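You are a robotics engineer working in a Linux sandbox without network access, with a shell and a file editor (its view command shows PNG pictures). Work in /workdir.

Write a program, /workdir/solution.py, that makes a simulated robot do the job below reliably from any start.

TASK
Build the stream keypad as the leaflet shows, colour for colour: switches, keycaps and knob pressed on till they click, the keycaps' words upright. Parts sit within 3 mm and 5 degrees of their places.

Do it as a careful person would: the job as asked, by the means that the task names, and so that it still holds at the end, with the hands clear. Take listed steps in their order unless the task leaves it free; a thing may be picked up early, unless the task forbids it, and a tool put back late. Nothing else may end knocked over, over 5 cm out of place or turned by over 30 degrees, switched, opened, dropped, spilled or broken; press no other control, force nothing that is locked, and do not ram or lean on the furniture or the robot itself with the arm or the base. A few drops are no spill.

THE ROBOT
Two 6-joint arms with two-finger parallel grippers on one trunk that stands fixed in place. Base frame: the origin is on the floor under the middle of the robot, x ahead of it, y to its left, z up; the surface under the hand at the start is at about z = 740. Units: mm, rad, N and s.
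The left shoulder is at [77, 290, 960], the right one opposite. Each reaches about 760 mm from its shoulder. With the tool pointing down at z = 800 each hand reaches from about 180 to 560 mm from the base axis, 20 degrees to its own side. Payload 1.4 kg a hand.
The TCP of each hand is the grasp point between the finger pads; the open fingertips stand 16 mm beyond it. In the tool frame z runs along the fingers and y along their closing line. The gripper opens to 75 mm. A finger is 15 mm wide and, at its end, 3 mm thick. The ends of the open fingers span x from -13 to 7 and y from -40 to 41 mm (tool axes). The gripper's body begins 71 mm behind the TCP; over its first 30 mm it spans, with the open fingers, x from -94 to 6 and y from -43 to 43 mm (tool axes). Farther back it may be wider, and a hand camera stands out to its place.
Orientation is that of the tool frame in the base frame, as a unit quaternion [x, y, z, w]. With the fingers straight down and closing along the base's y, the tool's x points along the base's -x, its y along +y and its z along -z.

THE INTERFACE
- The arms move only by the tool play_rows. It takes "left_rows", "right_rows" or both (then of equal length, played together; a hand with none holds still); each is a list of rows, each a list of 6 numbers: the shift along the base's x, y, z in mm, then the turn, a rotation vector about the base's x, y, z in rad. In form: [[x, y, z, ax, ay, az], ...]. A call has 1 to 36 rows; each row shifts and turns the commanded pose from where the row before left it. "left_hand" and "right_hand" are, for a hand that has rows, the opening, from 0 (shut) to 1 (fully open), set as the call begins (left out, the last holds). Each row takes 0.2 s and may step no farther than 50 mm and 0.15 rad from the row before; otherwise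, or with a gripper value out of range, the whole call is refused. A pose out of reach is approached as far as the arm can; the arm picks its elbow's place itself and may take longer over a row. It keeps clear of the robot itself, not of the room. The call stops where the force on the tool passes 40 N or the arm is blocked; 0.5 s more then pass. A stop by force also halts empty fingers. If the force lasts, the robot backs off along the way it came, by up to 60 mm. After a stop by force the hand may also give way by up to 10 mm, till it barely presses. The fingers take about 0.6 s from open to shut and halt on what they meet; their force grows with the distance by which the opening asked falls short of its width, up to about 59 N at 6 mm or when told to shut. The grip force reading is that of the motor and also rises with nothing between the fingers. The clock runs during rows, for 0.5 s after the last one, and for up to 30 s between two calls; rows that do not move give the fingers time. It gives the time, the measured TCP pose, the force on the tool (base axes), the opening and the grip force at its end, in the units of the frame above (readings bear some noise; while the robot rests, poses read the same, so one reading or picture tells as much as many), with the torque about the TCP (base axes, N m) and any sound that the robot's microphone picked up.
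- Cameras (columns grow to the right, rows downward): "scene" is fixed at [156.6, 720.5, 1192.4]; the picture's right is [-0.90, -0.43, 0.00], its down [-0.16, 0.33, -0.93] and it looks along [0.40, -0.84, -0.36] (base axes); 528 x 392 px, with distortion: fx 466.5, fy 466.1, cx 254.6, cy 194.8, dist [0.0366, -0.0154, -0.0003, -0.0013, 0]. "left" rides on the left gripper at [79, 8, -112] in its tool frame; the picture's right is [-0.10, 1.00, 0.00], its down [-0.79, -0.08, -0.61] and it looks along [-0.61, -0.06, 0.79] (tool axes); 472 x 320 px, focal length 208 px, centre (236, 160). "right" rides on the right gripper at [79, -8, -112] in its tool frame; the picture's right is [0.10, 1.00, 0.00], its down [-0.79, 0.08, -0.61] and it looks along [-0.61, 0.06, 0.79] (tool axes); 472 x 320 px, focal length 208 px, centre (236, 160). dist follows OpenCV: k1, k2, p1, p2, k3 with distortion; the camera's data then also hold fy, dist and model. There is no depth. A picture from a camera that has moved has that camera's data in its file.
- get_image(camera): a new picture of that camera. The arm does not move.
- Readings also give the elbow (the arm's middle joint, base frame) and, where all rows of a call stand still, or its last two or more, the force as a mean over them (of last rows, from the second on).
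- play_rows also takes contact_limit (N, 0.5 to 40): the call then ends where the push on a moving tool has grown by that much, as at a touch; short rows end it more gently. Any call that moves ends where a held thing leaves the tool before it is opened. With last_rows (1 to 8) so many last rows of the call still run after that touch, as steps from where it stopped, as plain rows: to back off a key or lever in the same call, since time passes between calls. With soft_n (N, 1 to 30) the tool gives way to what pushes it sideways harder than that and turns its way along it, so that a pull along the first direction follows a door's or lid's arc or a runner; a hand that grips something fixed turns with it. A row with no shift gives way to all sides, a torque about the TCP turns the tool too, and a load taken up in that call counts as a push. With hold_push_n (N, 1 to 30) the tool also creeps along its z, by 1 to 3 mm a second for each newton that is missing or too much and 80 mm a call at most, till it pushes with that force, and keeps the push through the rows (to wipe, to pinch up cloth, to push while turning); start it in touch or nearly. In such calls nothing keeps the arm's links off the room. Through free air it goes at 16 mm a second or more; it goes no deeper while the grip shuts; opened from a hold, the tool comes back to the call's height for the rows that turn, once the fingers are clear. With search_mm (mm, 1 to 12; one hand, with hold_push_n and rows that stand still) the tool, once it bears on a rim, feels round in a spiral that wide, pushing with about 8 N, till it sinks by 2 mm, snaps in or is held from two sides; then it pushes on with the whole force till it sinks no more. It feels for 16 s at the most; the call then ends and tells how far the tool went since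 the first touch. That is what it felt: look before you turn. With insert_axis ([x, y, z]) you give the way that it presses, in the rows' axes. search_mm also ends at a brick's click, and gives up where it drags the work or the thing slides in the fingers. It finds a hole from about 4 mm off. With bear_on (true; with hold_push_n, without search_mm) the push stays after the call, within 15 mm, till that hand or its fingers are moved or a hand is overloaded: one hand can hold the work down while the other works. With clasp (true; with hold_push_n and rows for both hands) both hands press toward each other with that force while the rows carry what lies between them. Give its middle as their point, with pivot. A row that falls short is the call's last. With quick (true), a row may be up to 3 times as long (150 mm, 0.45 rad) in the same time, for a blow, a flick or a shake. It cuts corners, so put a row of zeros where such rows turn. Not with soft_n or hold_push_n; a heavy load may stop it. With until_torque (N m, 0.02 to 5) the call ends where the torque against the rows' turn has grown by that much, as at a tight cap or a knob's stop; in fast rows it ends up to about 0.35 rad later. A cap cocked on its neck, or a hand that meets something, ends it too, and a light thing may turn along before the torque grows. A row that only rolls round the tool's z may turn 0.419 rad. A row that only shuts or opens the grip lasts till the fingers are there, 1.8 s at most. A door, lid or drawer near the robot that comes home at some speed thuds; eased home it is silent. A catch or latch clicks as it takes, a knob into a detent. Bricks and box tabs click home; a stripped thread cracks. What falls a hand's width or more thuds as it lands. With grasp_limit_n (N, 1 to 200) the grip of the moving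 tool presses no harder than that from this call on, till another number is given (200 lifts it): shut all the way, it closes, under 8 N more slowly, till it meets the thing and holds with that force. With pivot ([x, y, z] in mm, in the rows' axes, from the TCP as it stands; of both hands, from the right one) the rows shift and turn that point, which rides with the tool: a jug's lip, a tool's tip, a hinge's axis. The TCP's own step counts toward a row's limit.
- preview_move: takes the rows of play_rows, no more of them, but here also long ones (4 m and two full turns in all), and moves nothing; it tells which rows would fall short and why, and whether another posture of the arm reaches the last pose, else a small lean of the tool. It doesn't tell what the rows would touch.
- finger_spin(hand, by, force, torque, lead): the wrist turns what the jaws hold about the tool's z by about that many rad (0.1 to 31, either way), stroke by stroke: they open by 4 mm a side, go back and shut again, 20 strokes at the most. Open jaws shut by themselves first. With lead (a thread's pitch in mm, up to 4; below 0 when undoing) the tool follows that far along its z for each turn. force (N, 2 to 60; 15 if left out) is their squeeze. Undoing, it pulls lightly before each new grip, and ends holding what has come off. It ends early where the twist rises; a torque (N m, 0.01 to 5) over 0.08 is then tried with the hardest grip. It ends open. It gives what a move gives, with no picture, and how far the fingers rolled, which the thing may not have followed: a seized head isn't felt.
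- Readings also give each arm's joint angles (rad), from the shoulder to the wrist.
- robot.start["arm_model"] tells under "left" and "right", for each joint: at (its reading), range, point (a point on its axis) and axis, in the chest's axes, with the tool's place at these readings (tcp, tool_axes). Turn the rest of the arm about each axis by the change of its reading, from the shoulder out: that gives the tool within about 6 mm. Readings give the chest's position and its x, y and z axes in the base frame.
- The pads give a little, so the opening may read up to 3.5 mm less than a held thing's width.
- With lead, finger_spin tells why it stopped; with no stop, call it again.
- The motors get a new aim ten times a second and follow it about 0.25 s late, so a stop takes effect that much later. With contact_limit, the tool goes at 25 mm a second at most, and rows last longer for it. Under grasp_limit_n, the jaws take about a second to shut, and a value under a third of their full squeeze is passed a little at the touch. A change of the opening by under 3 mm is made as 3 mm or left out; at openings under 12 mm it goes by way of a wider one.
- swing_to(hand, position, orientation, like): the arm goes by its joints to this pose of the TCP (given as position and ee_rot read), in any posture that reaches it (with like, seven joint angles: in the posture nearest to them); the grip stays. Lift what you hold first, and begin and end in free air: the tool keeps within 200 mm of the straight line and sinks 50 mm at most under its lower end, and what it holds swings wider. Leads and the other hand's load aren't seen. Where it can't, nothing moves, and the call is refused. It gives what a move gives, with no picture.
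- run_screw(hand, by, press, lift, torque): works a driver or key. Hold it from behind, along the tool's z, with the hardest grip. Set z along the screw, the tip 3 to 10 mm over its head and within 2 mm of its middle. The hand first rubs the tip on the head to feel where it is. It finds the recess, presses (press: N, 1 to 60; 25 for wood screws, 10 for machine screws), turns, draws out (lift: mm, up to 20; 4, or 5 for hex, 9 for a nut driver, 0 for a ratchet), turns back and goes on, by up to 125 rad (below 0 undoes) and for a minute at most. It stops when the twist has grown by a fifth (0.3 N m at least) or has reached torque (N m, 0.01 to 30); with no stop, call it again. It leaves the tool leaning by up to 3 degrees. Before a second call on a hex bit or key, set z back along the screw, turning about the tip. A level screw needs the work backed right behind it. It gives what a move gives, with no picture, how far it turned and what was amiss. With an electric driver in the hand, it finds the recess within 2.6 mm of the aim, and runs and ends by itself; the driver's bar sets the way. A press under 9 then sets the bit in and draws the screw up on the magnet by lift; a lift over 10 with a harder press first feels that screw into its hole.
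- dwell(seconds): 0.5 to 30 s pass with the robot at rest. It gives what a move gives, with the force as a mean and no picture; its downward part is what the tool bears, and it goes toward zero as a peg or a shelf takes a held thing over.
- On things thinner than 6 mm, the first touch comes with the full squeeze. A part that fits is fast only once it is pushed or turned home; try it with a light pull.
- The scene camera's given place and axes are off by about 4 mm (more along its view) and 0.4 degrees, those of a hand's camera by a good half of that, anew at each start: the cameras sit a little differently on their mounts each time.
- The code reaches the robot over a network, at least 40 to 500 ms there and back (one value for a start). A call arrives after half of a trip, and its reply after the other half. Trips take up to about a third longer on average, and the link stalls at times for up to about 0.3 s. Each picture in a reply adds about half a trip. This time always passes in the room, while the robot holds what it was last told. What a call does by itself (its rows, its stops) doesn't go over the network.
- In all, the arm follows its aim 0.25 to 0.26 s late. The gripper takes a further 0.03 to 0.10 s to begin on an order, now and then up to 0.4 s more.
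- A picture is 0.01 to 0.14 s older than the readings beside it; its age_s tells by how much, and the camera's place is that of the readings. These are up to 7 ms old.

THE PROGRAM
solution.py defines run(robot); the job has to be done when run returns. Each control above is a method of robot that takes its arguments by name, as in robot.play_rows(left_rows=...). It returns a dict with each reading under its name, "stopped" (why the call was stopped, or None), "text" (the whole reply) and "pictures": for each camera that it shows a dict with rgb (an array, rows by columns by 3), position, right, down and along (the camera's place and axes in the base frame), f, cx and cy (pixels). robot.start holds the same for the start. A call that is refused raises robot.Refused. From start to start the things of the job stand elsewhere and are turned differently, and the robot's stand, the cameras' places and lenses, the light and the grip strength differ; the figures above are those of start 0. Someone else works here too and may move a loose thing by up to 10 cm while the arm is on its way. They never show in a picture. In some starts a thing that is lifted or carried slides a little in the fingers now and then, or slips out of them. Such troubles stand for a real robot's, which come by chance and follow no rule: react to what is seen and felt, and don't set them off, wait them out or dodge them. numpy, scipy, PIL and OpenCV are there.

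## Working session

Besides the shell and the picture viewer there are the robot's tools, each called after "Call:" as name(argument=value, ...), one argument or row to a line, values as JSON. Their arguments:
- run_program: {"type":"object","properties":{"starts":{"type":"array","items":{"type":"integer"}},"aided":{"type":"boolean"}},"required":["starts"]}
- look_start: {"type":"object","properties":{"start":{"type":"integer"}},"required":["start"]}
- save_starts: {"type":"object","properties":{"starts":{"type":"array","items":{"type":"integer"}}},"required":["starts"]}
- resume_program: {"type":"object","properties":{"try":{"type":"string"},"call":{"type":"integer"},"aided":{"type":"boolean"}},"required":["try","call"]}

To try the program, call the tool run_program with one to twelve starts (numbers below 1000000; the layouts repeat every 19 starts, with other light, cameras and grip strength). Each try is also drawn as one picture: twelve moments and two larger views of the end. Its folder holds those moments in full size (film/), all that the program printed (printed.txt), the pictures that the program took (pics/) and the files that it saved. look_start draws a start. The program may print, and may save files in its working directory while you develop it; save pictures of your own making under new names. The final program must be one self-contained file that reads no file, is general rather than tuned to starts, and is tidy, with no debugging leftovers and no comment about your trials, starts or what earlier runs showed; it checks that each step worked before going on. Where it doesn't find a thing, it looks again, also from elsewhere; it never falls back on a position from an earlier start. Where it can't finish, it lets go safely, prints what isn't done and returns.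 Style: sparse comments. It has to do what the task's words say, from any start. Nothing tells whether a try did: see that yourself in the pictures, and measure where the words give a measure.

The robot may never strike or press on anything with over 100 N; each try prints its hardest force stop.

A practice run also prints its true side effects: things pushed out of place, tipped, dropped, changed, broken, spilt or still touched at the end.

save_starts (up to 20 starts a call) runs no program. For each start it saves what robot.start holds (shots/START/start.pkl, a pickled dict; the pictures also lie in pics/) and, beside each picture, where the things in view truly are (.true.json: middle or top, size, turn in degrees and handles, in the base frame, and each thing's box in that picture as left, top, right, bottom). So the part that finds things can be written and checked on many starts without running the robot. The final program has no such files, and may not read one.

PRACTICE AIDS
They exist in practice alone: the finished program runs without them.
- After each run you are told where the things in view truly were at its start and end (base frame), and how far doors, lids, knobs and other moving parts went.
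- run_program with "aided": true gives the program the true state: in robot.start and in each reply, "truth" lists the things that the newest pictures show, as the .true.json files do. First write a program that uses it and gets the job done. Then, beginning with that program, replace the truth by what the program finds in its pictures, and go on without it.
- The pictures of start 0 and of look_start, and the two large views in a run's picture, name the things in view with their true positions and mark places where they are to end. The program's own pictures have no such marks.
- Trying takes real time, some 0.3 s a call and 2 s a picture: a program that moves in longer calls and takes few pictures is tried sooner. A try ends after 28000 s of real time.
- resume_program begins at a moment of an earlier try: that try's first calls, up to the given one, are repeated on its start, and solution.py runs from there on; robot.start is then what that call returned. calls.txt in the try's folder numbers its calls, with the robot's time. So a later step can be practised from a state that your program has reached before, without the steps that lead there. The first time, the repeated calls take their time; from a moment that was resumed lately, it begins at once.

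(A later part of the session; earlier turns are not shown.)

```bash
cd /workdir && cat order.txt build.sh mk.sh && wc -l src/* && cat src/kin.py src/cam.py src/edges.py
```

```text
kin cam edges arm flat solid bench dev
#!/bin/bash
cd /workdir; cat $(for f in $(cat order.txt); do echo src/$f.py; done) $1 > solution.py; python3 -m py_compile solution.py
#!/bin/bash
cd /workdir; cat x1.py $1 > /tmp/e.py; ./build.sh /tmp/e.py
  199 src/arm.py
  108 src/bench.py
   26 src/cam.py
   52 src/dev.py
  110 src/edges.py
  115 src/flat.py
   60 src/kin.py
  109 src/solid.py
  779 total
import numpy as np
import cv2
from scipy.ndimage import gaussian_filter1d, maximum_filter1d
from scipy.optimize import least_squares
from scipy.spatial.transform import Rotation


def rot(v):
    return cv2.Rodrigues(np.asarray(v, float))[0]


def rotvec(R):
    return Rotation.from_matrix(R).as_rotvec()


def tool_axes(yaw, lean=0.0):
    """Fingers down, camera toward the robot; then leaning away from the camera and turned about z."""
    return rot([0, 0, yaw]) @ rot([0, -lean, 0]) @ np.diag([-1.0, 1.0, -1.0])


class Kinematics:
    def __init__(self, model, chest):
        use = [i for i, r in enumerate(model["range"]) if r[1] > r[0]]
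        self.use = use
        self.at = np.array(model["at"])[use]
        self.lo, self.hi = np.array(model["range"])[use].T
        self.point = np.array(model["point"])[use] + chest
        self.axis = np.array(model["axis"])[use]
        self.axis /= np.linalg.norm(self.axis, axis=1)[:, None]
        self.tcp = np.array(model["tcp"]) + chest
        u, _, vt = np.linalg.svd(np.array(model["tool_axes"]).T)
        self.axes = u @ vt

    def forward(self, q):
        R, t = np.eye(3), np.zeros(3)
        points, axes = [], []
        for p, a, d in zip(self.point, self.axis, q - self.at):
            points.append(R @ p + t)
            axes.append(R @ a)
            S = rot(a * d)
            t = t + R @ (p - S @ p)
            R = R @ S
        tcp = R @ self.tcp + t
        axes = np.array(axes)
        J = np.vstack([np.cross(axes, tcp - np.array(points)).T, axes.T])
        return tcp, R @ self.axes, J

    def inverse(self, p, R, q=None):
        q = self.at.copy() if q is None else np.array(q, float)
        w = np.array([1, 1, 1, 200, 200, 200.0])
        for _ in range(60):
            p0, R0, J = self.forward(q)
            e = np.r_[p - p0, rotvec(R @ R0.T)] * w
            if np.linalg.norm(e) < 0.05:
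                break
            J = J * w[:, None]
            dq = np.linalg.solve(J.T @ J + 20 * np.eye(6), J.T @ e)
            dq *= min(1, 0.4 / np.abs(dq).max())
            q = np.clip(q + dq, self.lo, self.hi)
        return q, np.linalg.norm(e)


class View:
    """A picture with the place of its camera: axes holds the picture's right, down and along as columns."""

    def __init__(self, pic):
        self.rgb = np.ascontiguousarray(pic["rgb"])
        self.size = np.array(self.rgb.shape[1::-1])
        self.image = self.rgb.astype(np.float32)
        self.f = np.array([pic["f"], pic.get("fy", pic["f"])], float)
        self.c = np.array([pic["cx"], pic["cy"]], float) - 0.5
        self.at = np.array(pic["position"], float)
        u, _, vt = np.linalg.svd(np.array([pic["right"], pic["down"], pic["along"]], float).T)
        self.axes = u @ vt

    def pixel(self, points):
        q = (np.asarray(points, float) - self.at) @ self.axes
        return q[..., :2] / np.maximum(q[..., 2:], 1.0) * self.f + self.c

    def ray(self, pixels):
        xy = (np.asarray(pixels, float) - self.c) / self.f
        return np.concatenate([xy, np.ones_like(xy[..., :1])], -1) @ self.axes.T

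    def on_level(self, pixels, z):
        d = self.ray(pixels)
        return self.at + d * ((z - self.at[2]) / np.minimum(d[..., 2:], -1e-3))


LIGHT, GREEN, BRASS = range(3)
MIXES = np.array([[1 / 3, 1 / 3, 1 / 3], [-0.5, 1, -0.5], [0.7, 0.3, -1]], np.float32)
UP = np.array([0, 0, 1.0])
TIP = 14.1


def sample(image, pixels):
    shape = pixels.shape[:-1]
    flat = np.ascontiguousarray(pixels.reshape(shape[0], -1, 2), np.float32)
    out = cv2.remap(image, flat, None, cv2.INTER_LINEAR, borderMode=cv2.BORDER_REPLICATE)
    return out.reshape(shape + image.shape[2:])


def edge(a, b, channel, step, line=False, sigma=0.35):
    """Samples on a level edge, with the higher value on its left seen from above; a line is a thin bright stripe.
    Columns: point, direction, channel, line, sigma in pixels."""
    a, b = np.array(a, float), np.array(b, float)
    length = np.linalg.norm(b - a)
    n = max(1, int(length / step))
    t = (np.arange(n)[:, None] + 0.5) / n
    return np.c_[a + t * (b - a), np.tile(np.r_[(b - a) / length, channel, line, sigma], (n, 1))]


def outline(u, v, a, b, z, channel, step, trim=1.5, **kw):
    """The four edges of a rectangle of half sides a and b; z may differ for front, right, back and left."""
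    c = np.array([(u - a, v - b), (u + a, v - b), (u + a, v + b), (u - a, v + b)], float)
    out = []
    for i, h in enumerate(np.broadcast_to(z, 4)):
        p, q = c[i], c[(i + 1) % 4]
        d = (q - p) / np.linalg.norm(q - p) * trim
        out.append(edge([*(p + d), h], [*(q - d), h], channel, step, **kw))
    return np.vstack(out)


def flipped(edges):
    return edges * [1, 1, 1, -1, -1, -1, 1, 1, 1]


def moved(edges, R, t):
    return np.c_[edges[:, :3] @ R.T + t, edges[:, 3:6] @ R.T, edges[:, 6:]]


def find_edges(view, edges, reach, hidden):
    """Seeks each sample across its edge. Gives the pixel found, the normal and a weight (0 where none is found)."""
    at = view.pixel(edges[:, :3])
    along = view.pixel(edges[:, :3] + edges[:, 3:6]) - at
    along /= np.linalg.norm(along, axis=1, keepdims=True) + 1e-9
    normal = np.c_[-along[:, 1], along[:, 0]]
    half = int(np.ceil(2 * reach)) + 6
    s = np.arange(-half, half + 1) / 2
    grid = at[:, None] + s[None, :, None] * normal[:, None]
    rgb = sum(sample(view.image, grid + k * along[:, None]) for k in (-2, -1, 0, 1, 2)) / 5
    value = np.einsum("nsc,nc->ns", rgb, MIXES[edges[:, 6].astype(int)])
    step = gaussian_filter1d(value, 1.5, axis=1, order=1, mode="nearest") * -4.5
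    stripe = gaussian_filter1d(value, 2.0, axis=1, order=2, mode="nearest") * -16
    reply = np.where(edges[:, 7:8] > 0, stripe, step)
    blocked = sample(hidden, grid) > 0
    blocked |= (grid < 2).any(-1) | (grid > view.size - 3).any(-1)
    blocked = maximum_filter1d(blocked.view(np.uint8), 7, axis=1) > 0
    peak = (reply > np.roll(reply, 1, 1)) & (reply >= np.roll(reply, -1, 1)) & (np.abs(s) <= reach) & ~blocked
    score = np.where(peak, reply * np.exp(-0.5 * (s / reach) ** 2), -1)
    k = np.clip(score.argmax(1), 1, 2 * half - 1)
    i = np.arange(len(k))
    a, b, c = reply[i, k - 1], reply[i, k], reply[i, k + 1]
    offset = s[k] + 0.25 * (c - a) / np.maximum(2 * b - a - c, 1e-6)
    seen = ~blocked[:, half] & ((edges[:, :3] - view.at) @ view.axes[:, 2] > 25)
    found = seen & (score[i, k] > 0) & (b > np.where(edges[:, 7] > 0, 2.0, 5.0))
    weight = found / (edges[:, 8] ** 2 + (2.0 / np.maximum(b, 1)) ** 2)
    return at + np.where(found, offset, 0)[:, None] * normal, normal, weight, seen


def pixel_rate(view, points, normal):
    """How the pixel moves along the normal as the point moves."""
    q = (points - view.at) @ view.axes
    z = np.maximum(q[:, 2], 1.0)
    g = normal * view.f / z[:, None]
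    return np.c_[g, -(g * q[:, :2]).sum(1) / z] @ view.axes.T


def finger_edges(width):
    corners = np.array([(6.5, 7.45, -15), (5.9, 2.7, TIP), (5.9, 0, TIP), (-6.1, 0, TIP), (-31, 0.8, -15)])
    out = []
    for side in (-1, 1):
        c = (corners + [0, width / 2, 0]) * [1, side, 1]
        for i, step in enumerate((3.5, 2, 2.9, 6)):
            out.append(edge(*c[i:i + 2][::-side], LIGHT, step))
    return np.vstack(out)


def finger_hulls(width):
    tip = [(5.9, 0, TIP), (5.9, 2.7, TIP), (-6.1, 0, TIP), (-6.1, 2.7, TIP)]
    knee = [(6.5, 0, -15), (6.5, 7.5, -15), (-31, 0, -15), (-31, 5, -15)]
    base = [(9, 0, -66), (9, 27, -66), (9, 24, -52), (-90, 0, -60)]
    return [(np.array(part, float) + [0, width / 2, 0]) * [1, side, 1]
            for side in (-1, 1) for part in (tip + knee, knee + base)]


def cover(view, hulls, grow=0):
    mask = np.zeros(view.size[::-1], np.uint8)
    for points in hulls:
        if ((points - view.at) @ view.axes[:, 2]).min() > 5:
            hull = cv2.convexHull(np.round(np.clip(view.pixel(points), -2000, 2000) * 8).astype(np.int32))
            cv2.fillConvexPoly(mask, hull, 255, shift=3)
    return cv2.dilate(mask, np.ones((2 * grow + 1,) * 2, np.uint8))


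def box(u, v, a, b, low, high):
    return np.array([(u + i * a, v + j * b, z) for i in (-1, 1) for j in (-1, 1) for z in (low, high)], float)
```

```bash
cd /workdir && cat src/arm.py
```

```text
class Belief:
    """One Gaussian over the arms' errors and the places of the flat things."""

    def __init__(self):
        self.slot, self.mean, self.cov = {}, np.zeros(0), np.zeros((0, 0))

    def reset(self, name, mean, sigma):
        if name not in self.slot:
            n, k = len(self.mean), len(sigma)
            self.slot[name] = slice(n, n + k)
            self.mean, self.cov = np.pad(self.mean, (0, k)), np.pad(self.cov, (0, k))
        self.fade(name, 0, sigma)
        self.mean[self.slot[name]] = mean

    def fade(self, name, keep, sigma):
        s, scale = self.slot[name], np.ones(len(self.mean))
        scale[s] = keep
        self.mean *= scale
        self.cov *= np.outer(scale, scale)
        self.cov[s, s] += np.diag(np.square(sigma))

    def __getitem__(self, name):
        return self.mean[self.slot[name]]


class Unreachable(Exception):
    pass


class Arm:
    """One arm. Its errors are six joint offsets, a tool shift, the sag of four joints and the slack of three."""
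    ERRORS = np.r_[0.02, 0.02, 0.03, 0.04, 0.04, 0.07, [1.5] * 3, 0.01, 0.02, 0.01, 0.02, [0.001] * 3]
    SLACK, LOOSE = np.array([0.003, 0.0015, 0.0012]), [0, 4, 5]
    PLAY = np.array([0.002, 0.003, 0.004, 0.004, 0.004, 0.005])
    FRICTION, LOADED = np.array([7, 1, 0, 6.4, 9, 12]) / 1e3, np.array([0, 57, 45, 200, 0, 0]) / 1e6

    def __init__(self, name, robot, belief):
        self.name, self.robot, self.belief = name, robot, belief
        self.side = 1 if name == "left" else -1
        start = robot.start
        self.kin = Kinematics(start["arm_model"][name], np.array(start["chest position"]))
        belief.reset(name, np.r_[np.zeros(13), self.SLACK], self.ERRORS)
        belief.reset(name + " play", 0, self.PLAY)
        self.q = self.kin.at.copy()
        self.take(start)
        self.aim, self.lead, self.bias, self.strain = self.q.copy(), np.zeros(6), np.zeros(6), np.zeros(3)
        view = View(start["pictures"][name])
        p, R = self.sent = self.kin.forward(self.q)[:2]
        self.mount_at, self.mount_axes = R.T @ (view.at - p), R.T @ view.axes

    def take(self, reply):
        """Keeps the readings; the tool's position refines the coarser joint angles."""
        q = np.array(reply[self.name + "_joint angles"])[self.kin.use]
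        p, _, J = self.kin.forward(q)
        J = J[:3]
        miss = np.array(reply[self.name + "_position"]) - p
        q = q + J.T @ np.linalg.solve(J @ J.T + np.eye(3) * (0.06 / 0.0004) ** 2, miss)
        keep = np.exp(-np.abs(q - self.q).sum() / 0.6)
        self.belief.fade(self.name + " play", keep, self.PLAY * np.sqrt(1 - keep ** 2))
        self.q, self.reply = q, reply
        self.width = reply[self.name + "_gripper_width"]
        self.force = np.array(reply.get(self.name + "_mean force", reply[self.name + "_force"]))

    def levers(self, q):
        """The arm of the gripper's weight about each joint."""
        _, R, J = self.kin.forward(q)
        return -(J[:3].T + np.cross(J[3:].T, R @ [-44, 0, -130]))[:, 2]

    def model(self, q, strain):
        """The true pose at these readings, its Jacobian, and its rate with the arm's errors."""
        e, slack = self.belief[self.name], -np.tanh(strain / 0.004)
        lever = self.levers(q)[1:5] / 300
        q = q + e[:6] + np.r_[0, e[9:13] * lever, 0] + self.belief[self.name + " play"]
        q[self.LOOSE] += e[13:] * slack
        p, R, J = self.kin.forward(q)
        rate = np.c_[J, np.r_[R, np.zeros((3, 3))], J[:, 1:5] * lever, J[:, self.LOOSE] * slack]
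        return p + R @ e[6:9], R, J, rate

    def pose(self):
        return self.model(self.q, self.strain)[:2]

    def joints(self, p, R, near=None, strain=np.zeros(3)):
        """The readings at which the tool truly has this pose."""
        q = self.q if near is None else near
        for _ in range(3):
            p1, R1, _ = self.kin.forward(q)
            p2, R2 = self.model(q, strain)[:2]
            q, miss = self.kin.inverse(p + p1 - p2, R1 @ R2.T @ R, q)
        if miss > 0.5:
            raise Unreachable("the %s arm does not reach %s" % (self.name, np.round(p)))
        return q

    def play(self, aims, opening=None, **options):
        """Sends joint aims as rows of the tool; what rounding leaves over goes into the next row."""
        rows, band = [], self.FRICTION[self.LOOSE] + self.SLACK
        p0, R0 = self.sent
        for q in aims:
            p, R, _ = self.kin.forward(q)
            for left in range(int(max(np.linalg.norm(p - p0) / 49, np.linalg.norm(rotvec(R @ R0.T)) / 0.145)) + 1, 0, -1):
                shift, turn = np.round((p - p0) / left, 1), np.round(rotvec(R @ R0.T) / left, 3)
                rows.append([*shift.tolist(), *turn.tolist()])
                p0, R0 = p0 + shift, rot(turn) @ R0
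            self.strain = np.clip(self.strain + (q - self.aim)[self.LOOSE], -band, band)
            self.aim = q
        self.sent = p0, R0
        if opening is not None:
            options[self.name + "_hand"] = float(np.clip(opening / 75, 0, 1))
        for i in range(0, len(rows), 36):
            self.take(self.robot.play_rows(**{self.name + "_rows": rows[i:i + 36]}, **options))
            if self.reply["stopped"]:
                self.aim, self.lead, self.sent = self.q.copy(), np.zeros(6), self.kin.forward(self.q)[:2]
                return False
        return True

    def line(self, *poses, step=40):
        """Joint readings along straight lines through these poses."""
        (p0, R0), path = self.pose(), [self.q]
        for p, R in poses:
            w = rotvec(R @ R0.T)
            n = int(max(np.linalg.norm(p - p0) / step, np.linalg.norm(w) / (step * 0.0033))) + 1
            for t in np.arange(1, n + 1) / n:
                path.append(self.joints(p0 + t * (p - p0), rot(t * w) @ R0, path[-1]))
            p0, R0 = np.array(p, float), R
        return path

    def follow(self, path, **options):
        """Each joint's aim leads by its friction; the last step is eased."""
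        path = list(path)
        path[-1:] = [path[-1] + (path[-2] - path[-1]) * k for k in (0.3, 0.08, 0)]
        aims = []
        for a, b in zip(path, path[1:]):
            self.lead = np.clip(self.lead + (b - a) / 0.001, -1, 1)
            aims.append(b + self.lead * (self.FRICTION + self.LOADED * np.abs(self.levers(b))) + self.bias)
        return self.play(aims, **options)

    def go(self, p, R, via=(), step=40, within=6, **options):
        """Moves through free air, and once more if it ends too far off."""
        for _ in range(4):
            path = self.line(*via, (p, R), step=step)
            if not self.follow(path, **options):
                return False
            if np.linalg.norm(self.pose()[0] - p) < within:
                return True
            via, self.bias = (), np.clip(self.bias + 0.6 * (path[-1] - self.q), -0.03, 0.03)
        return False

    def slide(self, p, R, step=4, **options):
        """Moves slowly where the tool may touch something."""
        return self.follow(self.line((p, R), step=step), **options)

    def land(self, p, R, rise=16, learn=0.7, **options):
        """Comes down to a pose in the same way each time, so that what it misses by can be taken off next time."""
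        strain = -np.ones(3) * 0.008
        q = self.joints(p, R, strain=strain)
        top = self.joints(p + rise * UP, R, q, strain)
        side = np.array([0.01, 0, 0, 0, 0.012, 0.02])
        down = [q + (top - q) * k for k in (1, 0.7, 0.45, 0.22, 0)]
        done = self.follow([self.q, top, top + side, top + side, top + side / 3] + down, **options)
        if done:
            self.bias = np.clip(self.bias + learn * (q - self.q), -0.03, 0.03)
        return done

    def grip(self, opening, **options):
        return self.play([self.aim] * 4, opening, **options)

    def look(self):
        view = View(self.robot.get_image(camera=self.name)["pictures"][self.name])
        self.belief.fade(self.name + " play", 1, self.PLAY / 2)
        view.arm, view.q, view.strain, view.width = self, self.q, self.strain, self.width
        self.place_camera(view)
        view.gripper = cover(view, [h @ view.R.T + view.p for h in finger_hulls(self.width)], 4)
        view.gripper[218:] = 255
        return view

    def fit_mount(self, views):
        """Finds where the camera sits from the outline of the open fingers."""
        given, blank = self.mount_at.copy(), np.zeros_like(views[0].gripper)
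        for reach in (7, 5, 3, 2):
            found = []
            for view in views:
                view.at, view.axes = self.mount_at, self.mount_axes
                edges = finger_edges(view.width)
                found.append((view, edges[:, :3], *find_edges(view, edges, reach, blank)[:3]))

            def misses(at):
                out = [(at - given) / 2.5]
                for view, points, pixels, normal, weight in found:
                    view.at = at
                    out.append(((view.pixel(points) - pixels) * normal).sum(1) * np.sqrt(weight))
                return np.concatenate(out)

            self.mount_at = least_squares(misses, self.mount_at, loss="cauchy", f_scale=reach / 2).x

    def place_camera(self, view):
        view.p, view.R, J, rate = self.model(view.q, view.strain)
        view.at, view.axes = view.p + view.R @ self.mount_at, view.R @ self.mount_axes
        return np.c_[rate, J]
```

```bash
cd /workdir && cat src/flat.py src/solid.py
```

```text
TABLE, MAT, CASE_TOP = 740.0, 749.0, 769.1
ROW, PITCH, SHAFT = -17.5, 24.0, 88.0
PLATE, HOLE, RAILS = (86.0, 14.0, 5.0), 7.1, 757.0
SOCKETS = ROW + PITCH * (np.arange(6) - 2.5)

BOARD_EDGES = np.vstack(
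    [flipped(outline(0, -0.5, 268.2, 153, MAT, LIGHT, 10, trim=5, sigma=0.6))]
    + [edge((u, -148, MAT), (u, 148, MAT), LIGHT, 12, line=True) for u in range(-250, 251, 50)]
    + [edge((-262, v, MAT), (262, v, MAT), LIGHT, 12, line=True) for v in range(-100, 101, 50)])
CASE_EDGES = np.vstack(
    [outline(0, 0, 108.9, 38.9, CASE_TOP, LIGHT, 6, trim=5, sigma=0.8),
     outline(ROW, 0, 86.55, 16.4, CASE_TOP, GREEN, 4)]
    + [outline(u, 0, 6.75, 6.75, CASE_TOP, LIGHT, 4, line=True) for u in SOCKETS])


def frame(place):
    return rot([0, 0, place[2]]), np.array([place[0], place[1], 0.0])


def placed(points, place):
    R, t = frame(place)
    return np.asarray(points, float) @ R.T + t


def plate_edges(eye, low, holes):
    """The plate's outline, which is vague where a side shows, and the rims that hide a hole's wall from eye."""
    (a, b, thick), out = PLATE, []
    corners = [(-a, -b), (a, -b), (a, b), (-a, b)]
    for i, near in enumerate((eye[1] < -b, eye[0] > a, eye[1] > b, eye[0] < -a)):
        z = low + thick * (0.5 if near else 1)
        out.append(edge((*corners[i], z), (*corners[i - 3], z), BRASS, 4, sigma=1.5 if near else 0.35)[1:-1])
    for u in SOCKETS[holes] - ROW:
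        rim = flipped(outline(u, 0, HOLE, HOLE, low + thick, BRASS, 3, trim=2.5))
        near = [eye[1] < -HOLE, eye[0] > u + HOLE, eye[1] > HOLE, eye[0] < u - HOLE]
        out.append(rim[np.repeat(near, len(rim) // 4)])
    return np.vstack(out)


def usable(edges, reach):
    """Thin lines are sought only from close by, vague edges only from afar."""
    return edges[((edges[:, 7] == 0) | (reach < 4.5)) & ((edges[:, 8] < 1.2) | (reach > 2.5))]


def seek_rectangle(view, score, z, a, b, band, turns):
    """The best place for a level rectangle of half sides a and b that scores higher than its surround."""
    cell = 4.0 if a > 150 else 2.0
    x, y = np.meshgrid(np.arange(150, 900, cell), np.arange(-500, 600, cell))
    points = np.stack([x, y, np.full_like(x, z)], -1)
    pixels = view.pixel(points)
    known = (sample(view.gripper, pixels) == 0) & (pixels > 1).all(-1) & (pixels < view.size - 2).all(-1)
    level = sample(score.astype(np.float32), pixels) * known
    n = int((np.hypot(a, b) + band) / cell)
    dx, dy = np.meshgrid(*[np.arange(-n, n + 1) * cell] * 2)
    best = (-np.inf, None)
    for turn in turns:
        c, s = np.cos(turn), np.sin(turn)
        out = np.maximum(np.abs(c * dx + s * dy) - a, np.abs(c * dy - s * dx) - b)
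        kernel = np.where(np.abs(out) < band, -np.sign(out), 0).astype(np.float32)
        reply = cv2.filter2D(level, -1, kernel / np.abs(kernel).sum(), borderType=cv2.BORDER_CONSTANT)
        k = np.unravel_index(reply.argmax(), reply.shape)
        if reply[k] > best[0]:
            best = (float(reply[k]), np.array([x[k], y[k], turn]))
    return best


def register(belief, view, things, reaches):
    """Corrects the belief by the edges in one picture. things(view) lists name, edges and mask for each thing.
    Gives, for each, how many samples were in view and how many of them fit."""
    arm, prior, info = view.arm, belief.mean.copy(), np.linalg.inv(belief.cov)
    own = slice(belief.slot[arm.name].start, belief.slot[arm.name + " play"].stop)
    for reach in reaches:
        arm.place_camera(view)
        found = []
        for name, edges, hidden in things(view):
            edges = usable(edges, reach)
            found.append((name, edges, *find_edges(view, moved(edges, *frame(belief[name])), reach, hidden)))
        loose = max(1.0, reach / 2.5)
        for _ in range(4):
            rate = arm.place_camera(view)
            A, b, tally = info.copy(), info @ (belief.mean - prior), {}
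            for name, edges, pixels, normal, weight, seen in found:
                points = placed(edges[:, :3], belief[name])
                miss = ((view.pixel(points) - pixels) * normal).sum(1)
                g = pixel_rate(view, points, normal)
                J = np.zeros((len(g), len(prior)))
                J[:, own] = -np.c_[g, np.cross(points - view.p, g)] @ rate
                J[:, belief.slot[name]] = np.c_[g[:, :2], np.cross(points - frame(belief[name])[1], g)[:, 2]]
                w = 0.25 * weight / loose ** 2 / (1 + (miss / (0.7 * loose)) ** 2) ** 2
                A += J.T @ (J * w[:, None])
                b += J.T @ (w * miss)
                tally[name] = (int(seen.sum()), int(((np.abs(miss) < 0.8) & (weight > 0)).sum()))
            belief.mean = belief.mean - np.linalg.solve(A, b)
    arm.place_camera(view)
    view.found = found
    return tally, np.linalg.inv(A)


def fit_plate(view, p, R, sigma, hidden, reaches=(6, 4, 3, 2)):
    """The plate's pose in all six ways from one picture, and the share of its edges that fit."""
    x, sigma = np.zeros(6), np.array(sigma, float)
    for reach in reaches:
        S = rot(x[3:]) @ R
        edges = usable(plate_edges((view.at - p - x[:3]) @ S, 0, np.arange(6)), reach)
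        pixels, normal, weight, seen = find_edges(view, moved(edges, S, p + x[:3]), reach, hidden)
        loose = max(1.0, reach / 2.5)
        for _ in range(4):
            arms = edges[:, :3] @ (rot(x[3:]) @ R).T
            miss = ((view.pixel(arms + p + x[:3]) - pixels) * normal).sum(1)
            g = pixel_rate(view, arms + p + x[:3], normal)
            J = np.c_[g, np.cross(arms, g)]
            w = 0.25 * weight / loose ** 2 / (1 + (miss / (0.7 * loose)) ** 2) ** 2
            x -= np.linalg.solve(J.T @ (J * w[:, None]) + np.diag(sigma ** -2), J.T @ (w * miss) + x / sigma ** 2)
    return p + x[:3], rot(x[3:]) @ R, ((np.abs(miss) < 0.8) & (weight > 0)).sum() / max(seen.sum(), 40)


class Solid:
    """A stack of convex pieces about z, each given as rings of half width and height."""

    def __init__(self, sides, *pieces):
        turns = (np.arange(sides) + 0.5) * 2 * np.pi / sides
        corner = np.c_[np.cos(turns), np.sin(turns)] / (np.cos(np.pi / 4) if sides == 4 else 1)
        points, self.faces, self.span, i = [], [], [], np.arange(sides)
        for rings in pieces:
            first, n = len(points), len(self.faces)
            points += [(*(c * half), z) for half, z in rings for c in corner]
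            self.faces += [first + i[::-1], first + sides * (len(rings) - 1) + i]
            for ring in range(first, first + sides * (len(rings) - 1), sides):
                self.faces += [ring + np.array([k, (k + 1) % sides, (k + 1) % sides + sides, k + sides]) for k in i]
            self.span += [(rings[0][1] + rings[-1][1]) / 2] * (len(self.faces) - n)
        self.points, self.span = np.array(points), np.array(self.span)
        a, b, c = (self.points[[f[k] for f in self.faces]] for k in range(3))
        self.normals = np.cross(b - a, c - b)
        self.normals /= np.linalg.norm(self.normals, axis=1, keepdims=True) + 1e-9
        self.levels = (self.normals * a).sum(1)
        self.half, self.height = max(half for rings in pieces for half, _ in rings), self.points[:, 2].max()
        self.middle = UP * self.height / 2

    def showing(self, eye):
        """The faces that look toward eye, from the back to the front."""
        order = np.argsort(-np.abs(self.span - eye[2]), kind="stable")
        return order[(self.normals @ eye > self.levels)[order]]


SWITCH = Solid(4, [(7, 0), (7, 4.8)], [(7.65, 4.8), (7.65, 5.6)], [(7.27, 5.6), (7.05, 11.6), (6.1, 12.3)],
               [(3.4, 12.3), (3.4, 12.5)], [(1.3, 12.5), (1.3, 16.7)])
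KEYCAP = Solid(4, [(8.75, 0), (7.45, 11)])
KNOB = Solid(16, [(11.3, 0), (11.3, 15.6), (10.4, 16.7)])


class Patch:
    """The piece of a picture round a part, to which a drawing of its solid is fitted."""
    FINE = 4

    def __init__(self, view, solid, p, R, hidden, margin=7):
        pixels = view.pixel(solid.points @ R.T + p)
        self.low = np.floor(pixels.min(0) - margin).astype(int).clip(0, view.size - 8)
        high = np.ceil(pixels.max(0) + margin).astype(int).clip(self.low + 8, view.size)
        window = np.s_[self.low[1]:high[1], self.low[0]:high[0]]
        self.view, self.solid = view, solid
        self.image, self.free = view.image[window], (hidden[window] == 0).astype(np.float32)

    def draw(self, p, R, colours):
        h, w = self.free.shape
        canvas = np.zeros((h * self.FINE, w * self.FINE, 4), np.uint8)
        pixels = self.view.pixel(self.solid.points @ R.T + p) - self.low
        pixels = np.round(((pixels + 0.5) * self.FINE - 0.5).clip(-2000, 2000) * 16).astype(np.int32)
        for k in self.solid.showing((self.view.at - p) @ R):
            cv2.fillConvexPoly(canvas, pixels[self.solid.faces[k]], colours[k].tolist(), shift=4)
        canvas = cv2.resize(canvas.astype(np.float32), (w, h), interpolation=cv2.INTER_AREA)
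        return cv2.GaussianBlur(canvas, (5, 5), 0.7)

    def paint(self, p, R, weight, spread):
        """The colours of the faces and of the ground that best explain the picture."""
        faces = self.solid.showing((self.view.at - p) @ R)
        shares = []
        for k in range(0, len(faces), 4):
            colours = np.zeros((len(self.solid.faces), 4))
            colours[faces[k:k + 4], np.arange(len(faces[k:k + 4]))] = 255
            shares.append(self.draw(p, R, colours) / 255)
        shares = np.concatenate(shares, 2)[..., :len(faces)]
        self.filled = shares.sum(2)
        outside = self.free * (1 - self.filled).clip(0, 1) ** 12
        stack = np.dstack([self.image * outside[..., None], outside])
        stack = cv2.GaussianBlur(stack, (0, 0), spread) + 0.01 * cv2.GaussianBlur(stack, (0, 0), 3 * spread)
        self.ground = stack[..., :3] / (stack[..., 3:] + 1e-9)
        A, w = shares.reshape(-1, len(faces)), weight.reshape(-1, 1)
        rest = (self.image - (1 - self.filled[..., None]) * self.ground).reshape(-1, 3)
        mean = (w * self.filled.reshape(-1, 1) * rest).sum(0) / ((w.ravel() * self.filled.ravel() ** 2).sum() + 1e-6)
        self.colours = np.tile(np.r_[mean, 255], (len(self.solid.faces), 1))
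        self.colours[faces, :3] = np.linalg.solve(A.T @ (A * w) + 0.3 * np.eye(len(faces)), A.T @ (rest * w) + 0.3 * mean)
        self.area = np.zeros(len(self.solid.faces))
        self.area[faces] = A.T @ self.free.ravel()

    def miss(self, p, R):
        drawn = self.draw(p, R, self.colours)
        return self.image - drawn[..., :3] - (1 - drawn[..., 3:] / 255) * self.ground

    def fit(self, p, R, ways, rounds=6):
        """Moves the solid from its pose along these ways, each a shift and a turn of one standard deviation."""
        ways, x, weight = np.array(ways, float), np.zeros(len(ways)), self.free
        middle = p + R @ self.solid.middle
        steps = 0.3 / np.linalg.norm(ways * [1, 1, 1, 8, 8, 8], axis=1)

        def pose(x):
            d = x @ ways
            S = rot(d[3:]) @ R
            return middle + d[:3] - S @ self.solid.middle, S

        for k in range(rounds + 1):
            self.paint(*pose(x), weight, 4.0 if k < rounds / 2 else 2.5)
            miss = self.miss(*pose(x))
            size = (miss ** 2).sum(2)
            weight = self.free / (1 + size / 45 ** 2)
            if k < rounds:
                J = np.array([(self.miss(*pose(x + d)) - self.miss(*pose(x - d))).ravel() / (2 * d.sum())
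                              for d in np.diag(steps)])
                Jw = J * np.repeat(weight.ravel(), 3) / 25 ** 2
                self.info = Jw @ J.T + np.eye(len(x))
                x = x - 1.4 * np.linalg.solve(self.info, Jw @ miss.ravel() + x).clip(-3 * steps, 3 * steps)
        self.cost = float((self.free * np.log1p(size / 25 ** 2)).sum())
        self.x, (self.p, self.R) = x, pose(x)
        return self
```

```bash
cd /workdir && cat src/bench.py src/dev.py x1.py
```

```text
class Bench:
    """The arms, and what is known of the board, the case and the plate."""

    def __init__(self, robot):
        self.robot, self.belief = robot, Belief()
        self.arms = [Arm(name, robot, self.belief) for name in ("left", "right")]
        self.plate_low, self.plate_on, self.plate_held = RAILS, False, False

    def things(self, view):
        b, out = self.belief, []
        hulls = {}
        if "case" in b.slot:
            hulls["case"] = placed(box(0, 0, 110, 40, MAT, CASE_TOP), b["case"])
        if self.plate_held:
            view.gripper = view.gripper | view.load
        elif "plate" in b.slot:
            hulls["plate"] = placed(box(0, 0, *PLATE[:2], self.plate_low, self.plate_low + 5), b["plate"])
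        out.append(("board", BOARD_EDGES, view.gripper | cover(view, hulls.values(), 2)))
        if "case" in b.slot:
            out.append(("case", CASE_EDGES, view.gripper))
        if "plate" in b.slot and not self.plate_held:
            R, t = frame(b["plate"])
            hidden = view.gripper | cover(view, [hulls["case"]], 0)
            out.append(("plate", plate_edges((view.at - t) @ R, self.plate_low, np.arange(6)), hidden))
        return out

    def fit(self, view, reaches=(5, 3, 2)):
        view.tally, self.belief.cov = register(self.belief, view, self.things, reaches)
        return view

    def best_fit(self, view, name, guesses, reaches):
        """Fits from each guess for one slot and keeps the one that explains most."""
        b, tried = self.belief, []
        start = b.mean.copy()
        for guess in guesses:
            b.mean = start.copy()
            b.mean[b.slot[name]] = guess
            tally, cov = register(b, view, self.things, reaches)
            tried.append((sum(2 * good - seen for seen, good in tally.values()), b.mean, cov, tally))
        _, b.mean, b.cov, view.tally = max(tried, key=lambda t: t[0])
        view.arm.place_camera(view)
        return view.tally

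    def look(self, arm, reaches=(5, 3, 2)):
        return self.fit(arm.look(), reaches)

    def home(self, arm):
        arm.go([250, arm.side * 380, 940], tool_axes(0))

    def calibrate(self):
        b, views = self.belief, []
        for arm in self.arms:
            self.home(arm)
        for arm in self.arms:
            s, own = arm.side, []
            for x, y, z, yaw, lean in ((330, 230, 900, 0, -5), (440, 130, 940, -10, 22), (400, 60, 880, -25, 5),
                                       (470, 230, 870, -40, 15)):
                arm.go([x, s * y, z], tool_axes(np.radians(s * yaw), np.radians(lean)), opening=75)
                own.append(arm.look())
            self.home(arm)
            arm.fit_mount(own)
            views += [own[1], own[0], own[2], own[3]]
        for i, view in enumerate(views):
            arm = view.arm
            arm.place_camera(view)
            b.reset(arm.name + " play", 0, arm.PLAY)
            if i == 0:
                light = view.image.mean(2)
                table = np.percentile(light[:130], 80)
                dark = np.clip((0.75 * table - light) / (0.15 * table), -1, 1)
                _, place = seek_rectangle(view, dark, MAT, 268, 153, 30, np.radians(np.arange(-110, -69, 2)))
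                b.reset("board", place, [30, 30, 0.1])
            if i % 4 == 0:
                rolls = [b[arm.name] + np.eye(16)[5] * r for r in (0, -0.04, 0.04, -0.08, 0.08, -0.12, 0.12)]
                self.best_fit(view, arm.name, rolls, (14, 10, 7, 5, 3, 2))
            else:
                self.fit(view, (12, 8, 5, 3, 2))
        self.find_case(views[0 if b["board"][1] > 0 else 4])
        self.find_plate(views[0 if b["board"][1] > 0 else 4])
        for view in views:
            b.reset(view.arm.name + " play", 0, view.arm.PLAY)
            self.fit(view, (6, 4, 3, 2))
        for arm in self.arms:
            b.reset(arm.name + " play", 0, arm.PLAY)
        return views

    def on_board(self, view):
        return cover(view, [placed(box(0, 0, 262, 150, MAT, CASE_TOP), self.belief["board"])]) > 0

    def find_case(self, view):
        self.fit(view)
        inside, light = self.on_board(view), view.image.mean(2)
        mat = np.median(light[inside & (view.gripper == 0)])
        pale = np.clip((view.image[..., 1] - 1.3 * mat) / (0.2 * mat), -1, 1) * inside
        _, (x, y, turn) = seek_rectangle(view, pale, CASE_TOP, 109, 39, 10, np.radians(np.arange(0, 180, 2)))
        guesses = [(x + u * np.cos(t), y + u * np.sin(t), t) for t in (turn, turn - np.pi) for u in (-7, 0, 7)]
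        self.belief.reset("case", guesses[0], [8, 8, 0.06])
        self.best_fit(view, "case", guesses, (6, 4, 3, 2))

    def find_plate(self, view):
        brass = np.clip((view.image @ MIXES[BRASS] - 45) / 15, -1, 1) * self.on_board(view)
        brass = cv2.morphologyEx(brass.astype(np.float32), cv2.MORPH_CLOSE, np.ones((9, 9)))
        _, (x, y, turn) = seek_rectangle(view, brass, self.plate_low + 4, *PLATE[:2], 12, np.radians(np.arange(-180, 0, 3)))
        guesses = [(x + u * np.cos(turn), y + u * np.sin(turn), turn) for u in range(-32, 33, 8)]
        self.belief.reset("plate", guesses[0], [8, 8, 0.06])
        self.best_fit(view, "plate", guesses, (6, 4, 3, 2))

import pickle, time, builtins, copy, traceback
np.set_printoptions(precision=2, suppress=True, linewidth=170)
_out = open("out.txt", "w")
def dbg(*a):
    builtins.print(*a, file=_out, flush=True)
class Spy:
    def __init__(s, robot):
        s.r, s.start, s.Refused, s.log, s.truth, s.n = robot, robot.start, robot.Refused, [], None, 0
    def __getattr__(s, name):
        def call(**kw):
            res = getattr(s.r, name)(**kw); s.n += 1
            if res.get("truth"): s.truth = res["truth"]
            s.log.append((name, kw, {k: v for k, v in res.items() if k != "truth"}))
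            return res
        return call
def truth(tr, name):
    t = tr["things"] if isinstance(tr, dict) else tr
    return [x for x in t if x["name"] == name]
def extra(reply):
    return [l for l in reply["text"].split("\n") if not l.startswith(("left", "right", "chest", "time"))]
import io
class _P(pickle.Pickler):
    def persistent_id(s, o):
        if isinstance(o, Spy): return ("robot",)
        if isinstance(o, type) and globals().get(o.__name__) is o and o.__module__ == Spy.__module__: return ("cls", o.__name__)
class _U(pickle.Unpickler):
    def persistent_load(s, k): return s.robot if k[0] == "robot" else globals()[k[1]]
def dump(o, name): _P(open(name, "wb")).dump(o)
def load(name, robot=None):
    u = _U(open(name, "rb")); u.robot = robot; return u.load()
def ckpt(B, tag):
    dump(dict(B=B, n=B.robot.n, truth=B.robot.truth, shift=getattr(B.robot, "shift", None)), "ck_%s.pkl" % tag); dbg("CKPT", tag, B.robot.n)
def resume(robot, path):
    d = load("/workdir/runs/" + path, robot); robot.n, robot.truth, robot.shift = d["n"], d["truth"], d["shift"]
    for a in d["B"].arms:
        if not hasattr(a, "sent"): a.sent = a.kin.forward(a.aim)[:2]
    return d["B"]
def all_truth(robot):
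    t = robot.start["truth"]; return t["things"] if isinstance(t, dict) else t
def to_mine(B, t):
    """truth -> my frame through the board"""
    c, yaw = B.robot.shift; p = B.belief["board"]; d = p[2] - yaw
    return rot([0, 0, d]) @ (np.array(t["centre"]) - [c[0], c[1], 0]) + [p[0], p[1], 0], np.radians(t["yaw"]) + d
def anchor(B):
    t = (truth(B.robot.start["truth"], "keypad work board") or truth(B.robot.truth, "keypad work board"))[0]; B.robot.shift = (t["centre"], np.radians(t["yaw"]))
def run(robot):
    spy = Spy(robot)
    try:
        main(spy)
    finally:
        pickle.dump(dict(start=robot.start, log=spy.log), open("log.pkl", "wb"))
rad = np.radians
def tr(robot, name):
    return [(t["centre"], t["yaw"], t["tilt"], t["foot_top_z"]) for t in truth(robot.truth, name)]
def err(A, p, R):
    p1, R1 = A.pose(); return np.r_[p1 - p, np.degrees(rotvec(R1 @ R.T))]
PCB_EDGES = np.vstack([outline(0, 0, 108.9, 38.9, CASE_TOP, LIGHT, 6, trim=5, sigma=0.8), edge((ROW - 84, -16.4, CASE_TOP), (ROW + 84, -16.4, CASE_TOP), GREEN, 4)])
def things(self, view):
    b = self.belief; hull = placed(box(0, 0, 110, 40, MAT, CASE_TOP), b["case"]); hid = view.gripper | getattr(view, "load", 0)
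    R, t = frame(b["case"]); eye = (view.at - t) @ R - [ROW, 0, 0]
    pe = moved(plate_edges(eye, CASE_TOP, np.arange(6)), np.eye(3), [ROW, 0, 0])
    parts = cover(view, [placed(box(SOCKETS[k], 0, 9, 9, CASE_TOP + 5, CASE_TOP + 24), b["case"]) for k in getattr(self, "filled", [])], 1)
    return [("board", BOARD_EDGES, hid | cover(view, [hull], 2)), ("case", np.vstack([PCB_EDGES, pe]), hid | parts)]
def fingers(v, grow=1):
    m = cover(v, [h @ v.R.T + v.p for h in finger_hulls(v.width)], grow); m[218:] = 255; return m
def near_truth(robot, name, c):
    T = truth(robot.truth, name)
    if T:
        t = min(T, key=lambda t: np.linalg.norm(np.array(t["centre"][:2]) - c[:2])); return (t["centre"], t["yaw"], t["tilt"], t["foot_top_z"])
class Hand:
    def __init__(s, B, A, solid, name): s.B, s.A, s.solid, s.name = B, A, solid, name
    def pick(s, t, lean, low, opening=30, turn=None):
        B, A, S = s.B, s.A, s.solid
        c, yaw = to_mine(B, t); p = np.r_[c[:2], t["foot_top_z"][0]]; Rp = rot([0, 0, yaw])
        az = np.arctan2(c[1] - A.side * 290, c[0] - 77)
        k = np.round((az - yaw) / (np.pi / 2)) * np.pi / 2 if turn is None else turn
        Rp = rot([0, 0, yaw + k])
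        def target():
            R = Rp @ tool_axes(0, lean); return p + UP * (low + 5.9 * np.sin(lean)) - R[:, 2] * TIP, R
        q, R = target(); here = A.pose()
        A.go(q + 50 * UP, R, via=[(here[0] + 30 * UP, here[1])], opening=opening)
        for i in range(2):
            A.land(q + 18 * UP, R); v = B.look(A)
            P = Patch(v, S, p, Rp, fingers(v)).fit(p, Rp, np.diag([3, 3, .2, 0, 0, .1])[[0, 1, 2, 5]], 8); p, Rp = P.p, P.R; q, R = target()
        A.land(q, R); dbg("at part", err(A, q, R)); A.grip(0); v = B.look(A)
        P = Patch(v, S, p, Rp, fingers(v)).fit(p, Rp, np.diag([2, 2, .2, 0, 0, .05])[[0, 1, 2, 5]], 8)
        s.hold = [v.R.T @ (P.p - v.p), v.R.T @ P.R]; dbg("gripped", A.width, s.hold[0], np.degrees(rotvec(s.hold[1] @ tool_axes(0, lean))), A.force)
        A.go(q + 50 * UP, R)
    def look(s, u, tag="", held=True):
        B, A, S = s.B, s.A, s.solid; v = A.look(); p, R = v.p + v.R @ s.hold[0], v.R @ s.hold[1]
        v.load = cover(v, [S.points @ R.T + p], 3) if held else 0
        B.fit(v); Rc, tc = frame(B.belief["case"])
        if held:
            p, R = v.p + v.R @ s.hold[0], v.R @ s.hold[1]; o = np.zeros(3)
            ways = [np.r_[1.5 * R[:, 0], o], np.r_[.3 * R[:, 1], o], np.r_[.4 * R[:, 2], o], np.r_[o, .03 * R[:, 1]], np.r_[o, .01 * R[:, 2]]]
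        else:
            p, R = s.world; ways = np.diag([1, 1, 1, .03, .03, .03])
        P = Patch(v, S, p, R, fingers(v)).fit(p, R, ways, 6); s.world = P.p, P.R
        if held: P.p, P.R = s.world = p, R
        dbg("%-8s" % tag, "off", (P.p - tc) @ Rc - [u, 0, CASE_TOP], np.degrees(rotvec(Rc.T @ P.R @ rot([0, 0, -np.pi / 2]))).round(1), v.tally["case"], "F", A.force.round(1), "w", A.width, near_truth(B.robot, s.name, P.p), extra(A.reply), A.reply["stopped"] or "")
    def over(s, u, v, h):
        b = s.B.belief; Rc, tc = frame(b["case"]); R = Rc @ rot([0, 0, np.pi / 2]) @ s.hold[1].T
        return placed([u, v, CASE_TOP + h], b["case"]) - R @ s.hold[0], R
KP = np.array([80, 80, 80, 10, 10, 10.])
def push(A, F, base, n=4):
    J = A.model(A.q, A.strain)[2][:3] * 1e-3
    d = J.T @ (-UP * F) / KP
    a0 = A.aim.copy(); return A.play([a0 + (base + d - a0) * (k + 1) / n for k in range(n)] + [base + d] * 2)
def press(B, A, H, u, top, lean=rad(17), Fs=(3, 6, 9, 12, 16, 20, 25, 30, 35)):
    Rc, tc = frame(B.belief["case"]); R = Rc @ rot([0, 0, np.pi / 2]) @ tool_axes(0, lean)
    tgt = lambda h: placed([u, -0.5, CASE_TOP + top + h], B.belief["case"]) - R @ [5.9, 0, TIP + 1]
    A.go(tgt(25), R, opening=0)
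    for i in range(2): A.land(tgt(6), R); B.look(A)
    A.land(tgt(0), R, learn=0); base = A.aim.copy(); dbg("touch", err(A, tgt(0), R), A.force)
    for F in Fs:
        push(A, F, base); dbg("F", F, err(A, tgt(0), R), A.force, near_truth(B.robot, H.name, tgt(0)), extra(A.reply), A.reply["stopped"] or "")
        if extra(A.reply): dbg(A.reply["text"]); dbg([k for k in A.reply]); break
    push(A, 0, base); A.go(tgt(30), R, opening=40); B.look(A); dbg(near_truth(B.robot, H.name, tgt(0)))
def pull(B, A, H, u, low, lean=rad(17), Fs=(-2, -4, -6, -9, -12), opening=22):
    Rc, tc = frame(B.belief["case"]); R = Rc @ rot([0, 0, np.pi / 2]) @ tool_axes(0, lean)
    tgt = lambda h: placed([u, 0, CASE_TOP + low + 5.9 * np.sin(lean) + h], B.belief["case"]) - R[:, 2] * TIP
    A.go(tgt(35), R, opening=opening)
    for i in range(2): A.land(tgt(14), R); B.look(A)
    A.land(tgt(0), R, learn=0); dbg("at", err(A, tgt(0), R), A.force); A.grip(0); base = A.aim.copy(); dbg(A.width, A.force)
    for F in Fs:
        push(A, F, base); B.look(A); dbg("F", F, err(A, tgt(0), R), A.force, A.width, near_truth(B.robot, H.name, tgt(0)), tr(B.robot, "switch plate"), tr(B.robot, "keypad case"), extra(A.reply), A.reply["stopped"] or "")
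        if err(A, tgt(0), R)[2] > 8: break
_e0 = extra
extra = lambda r: [l for l in _e0(r) if not l.startswith("stops so far")]
```

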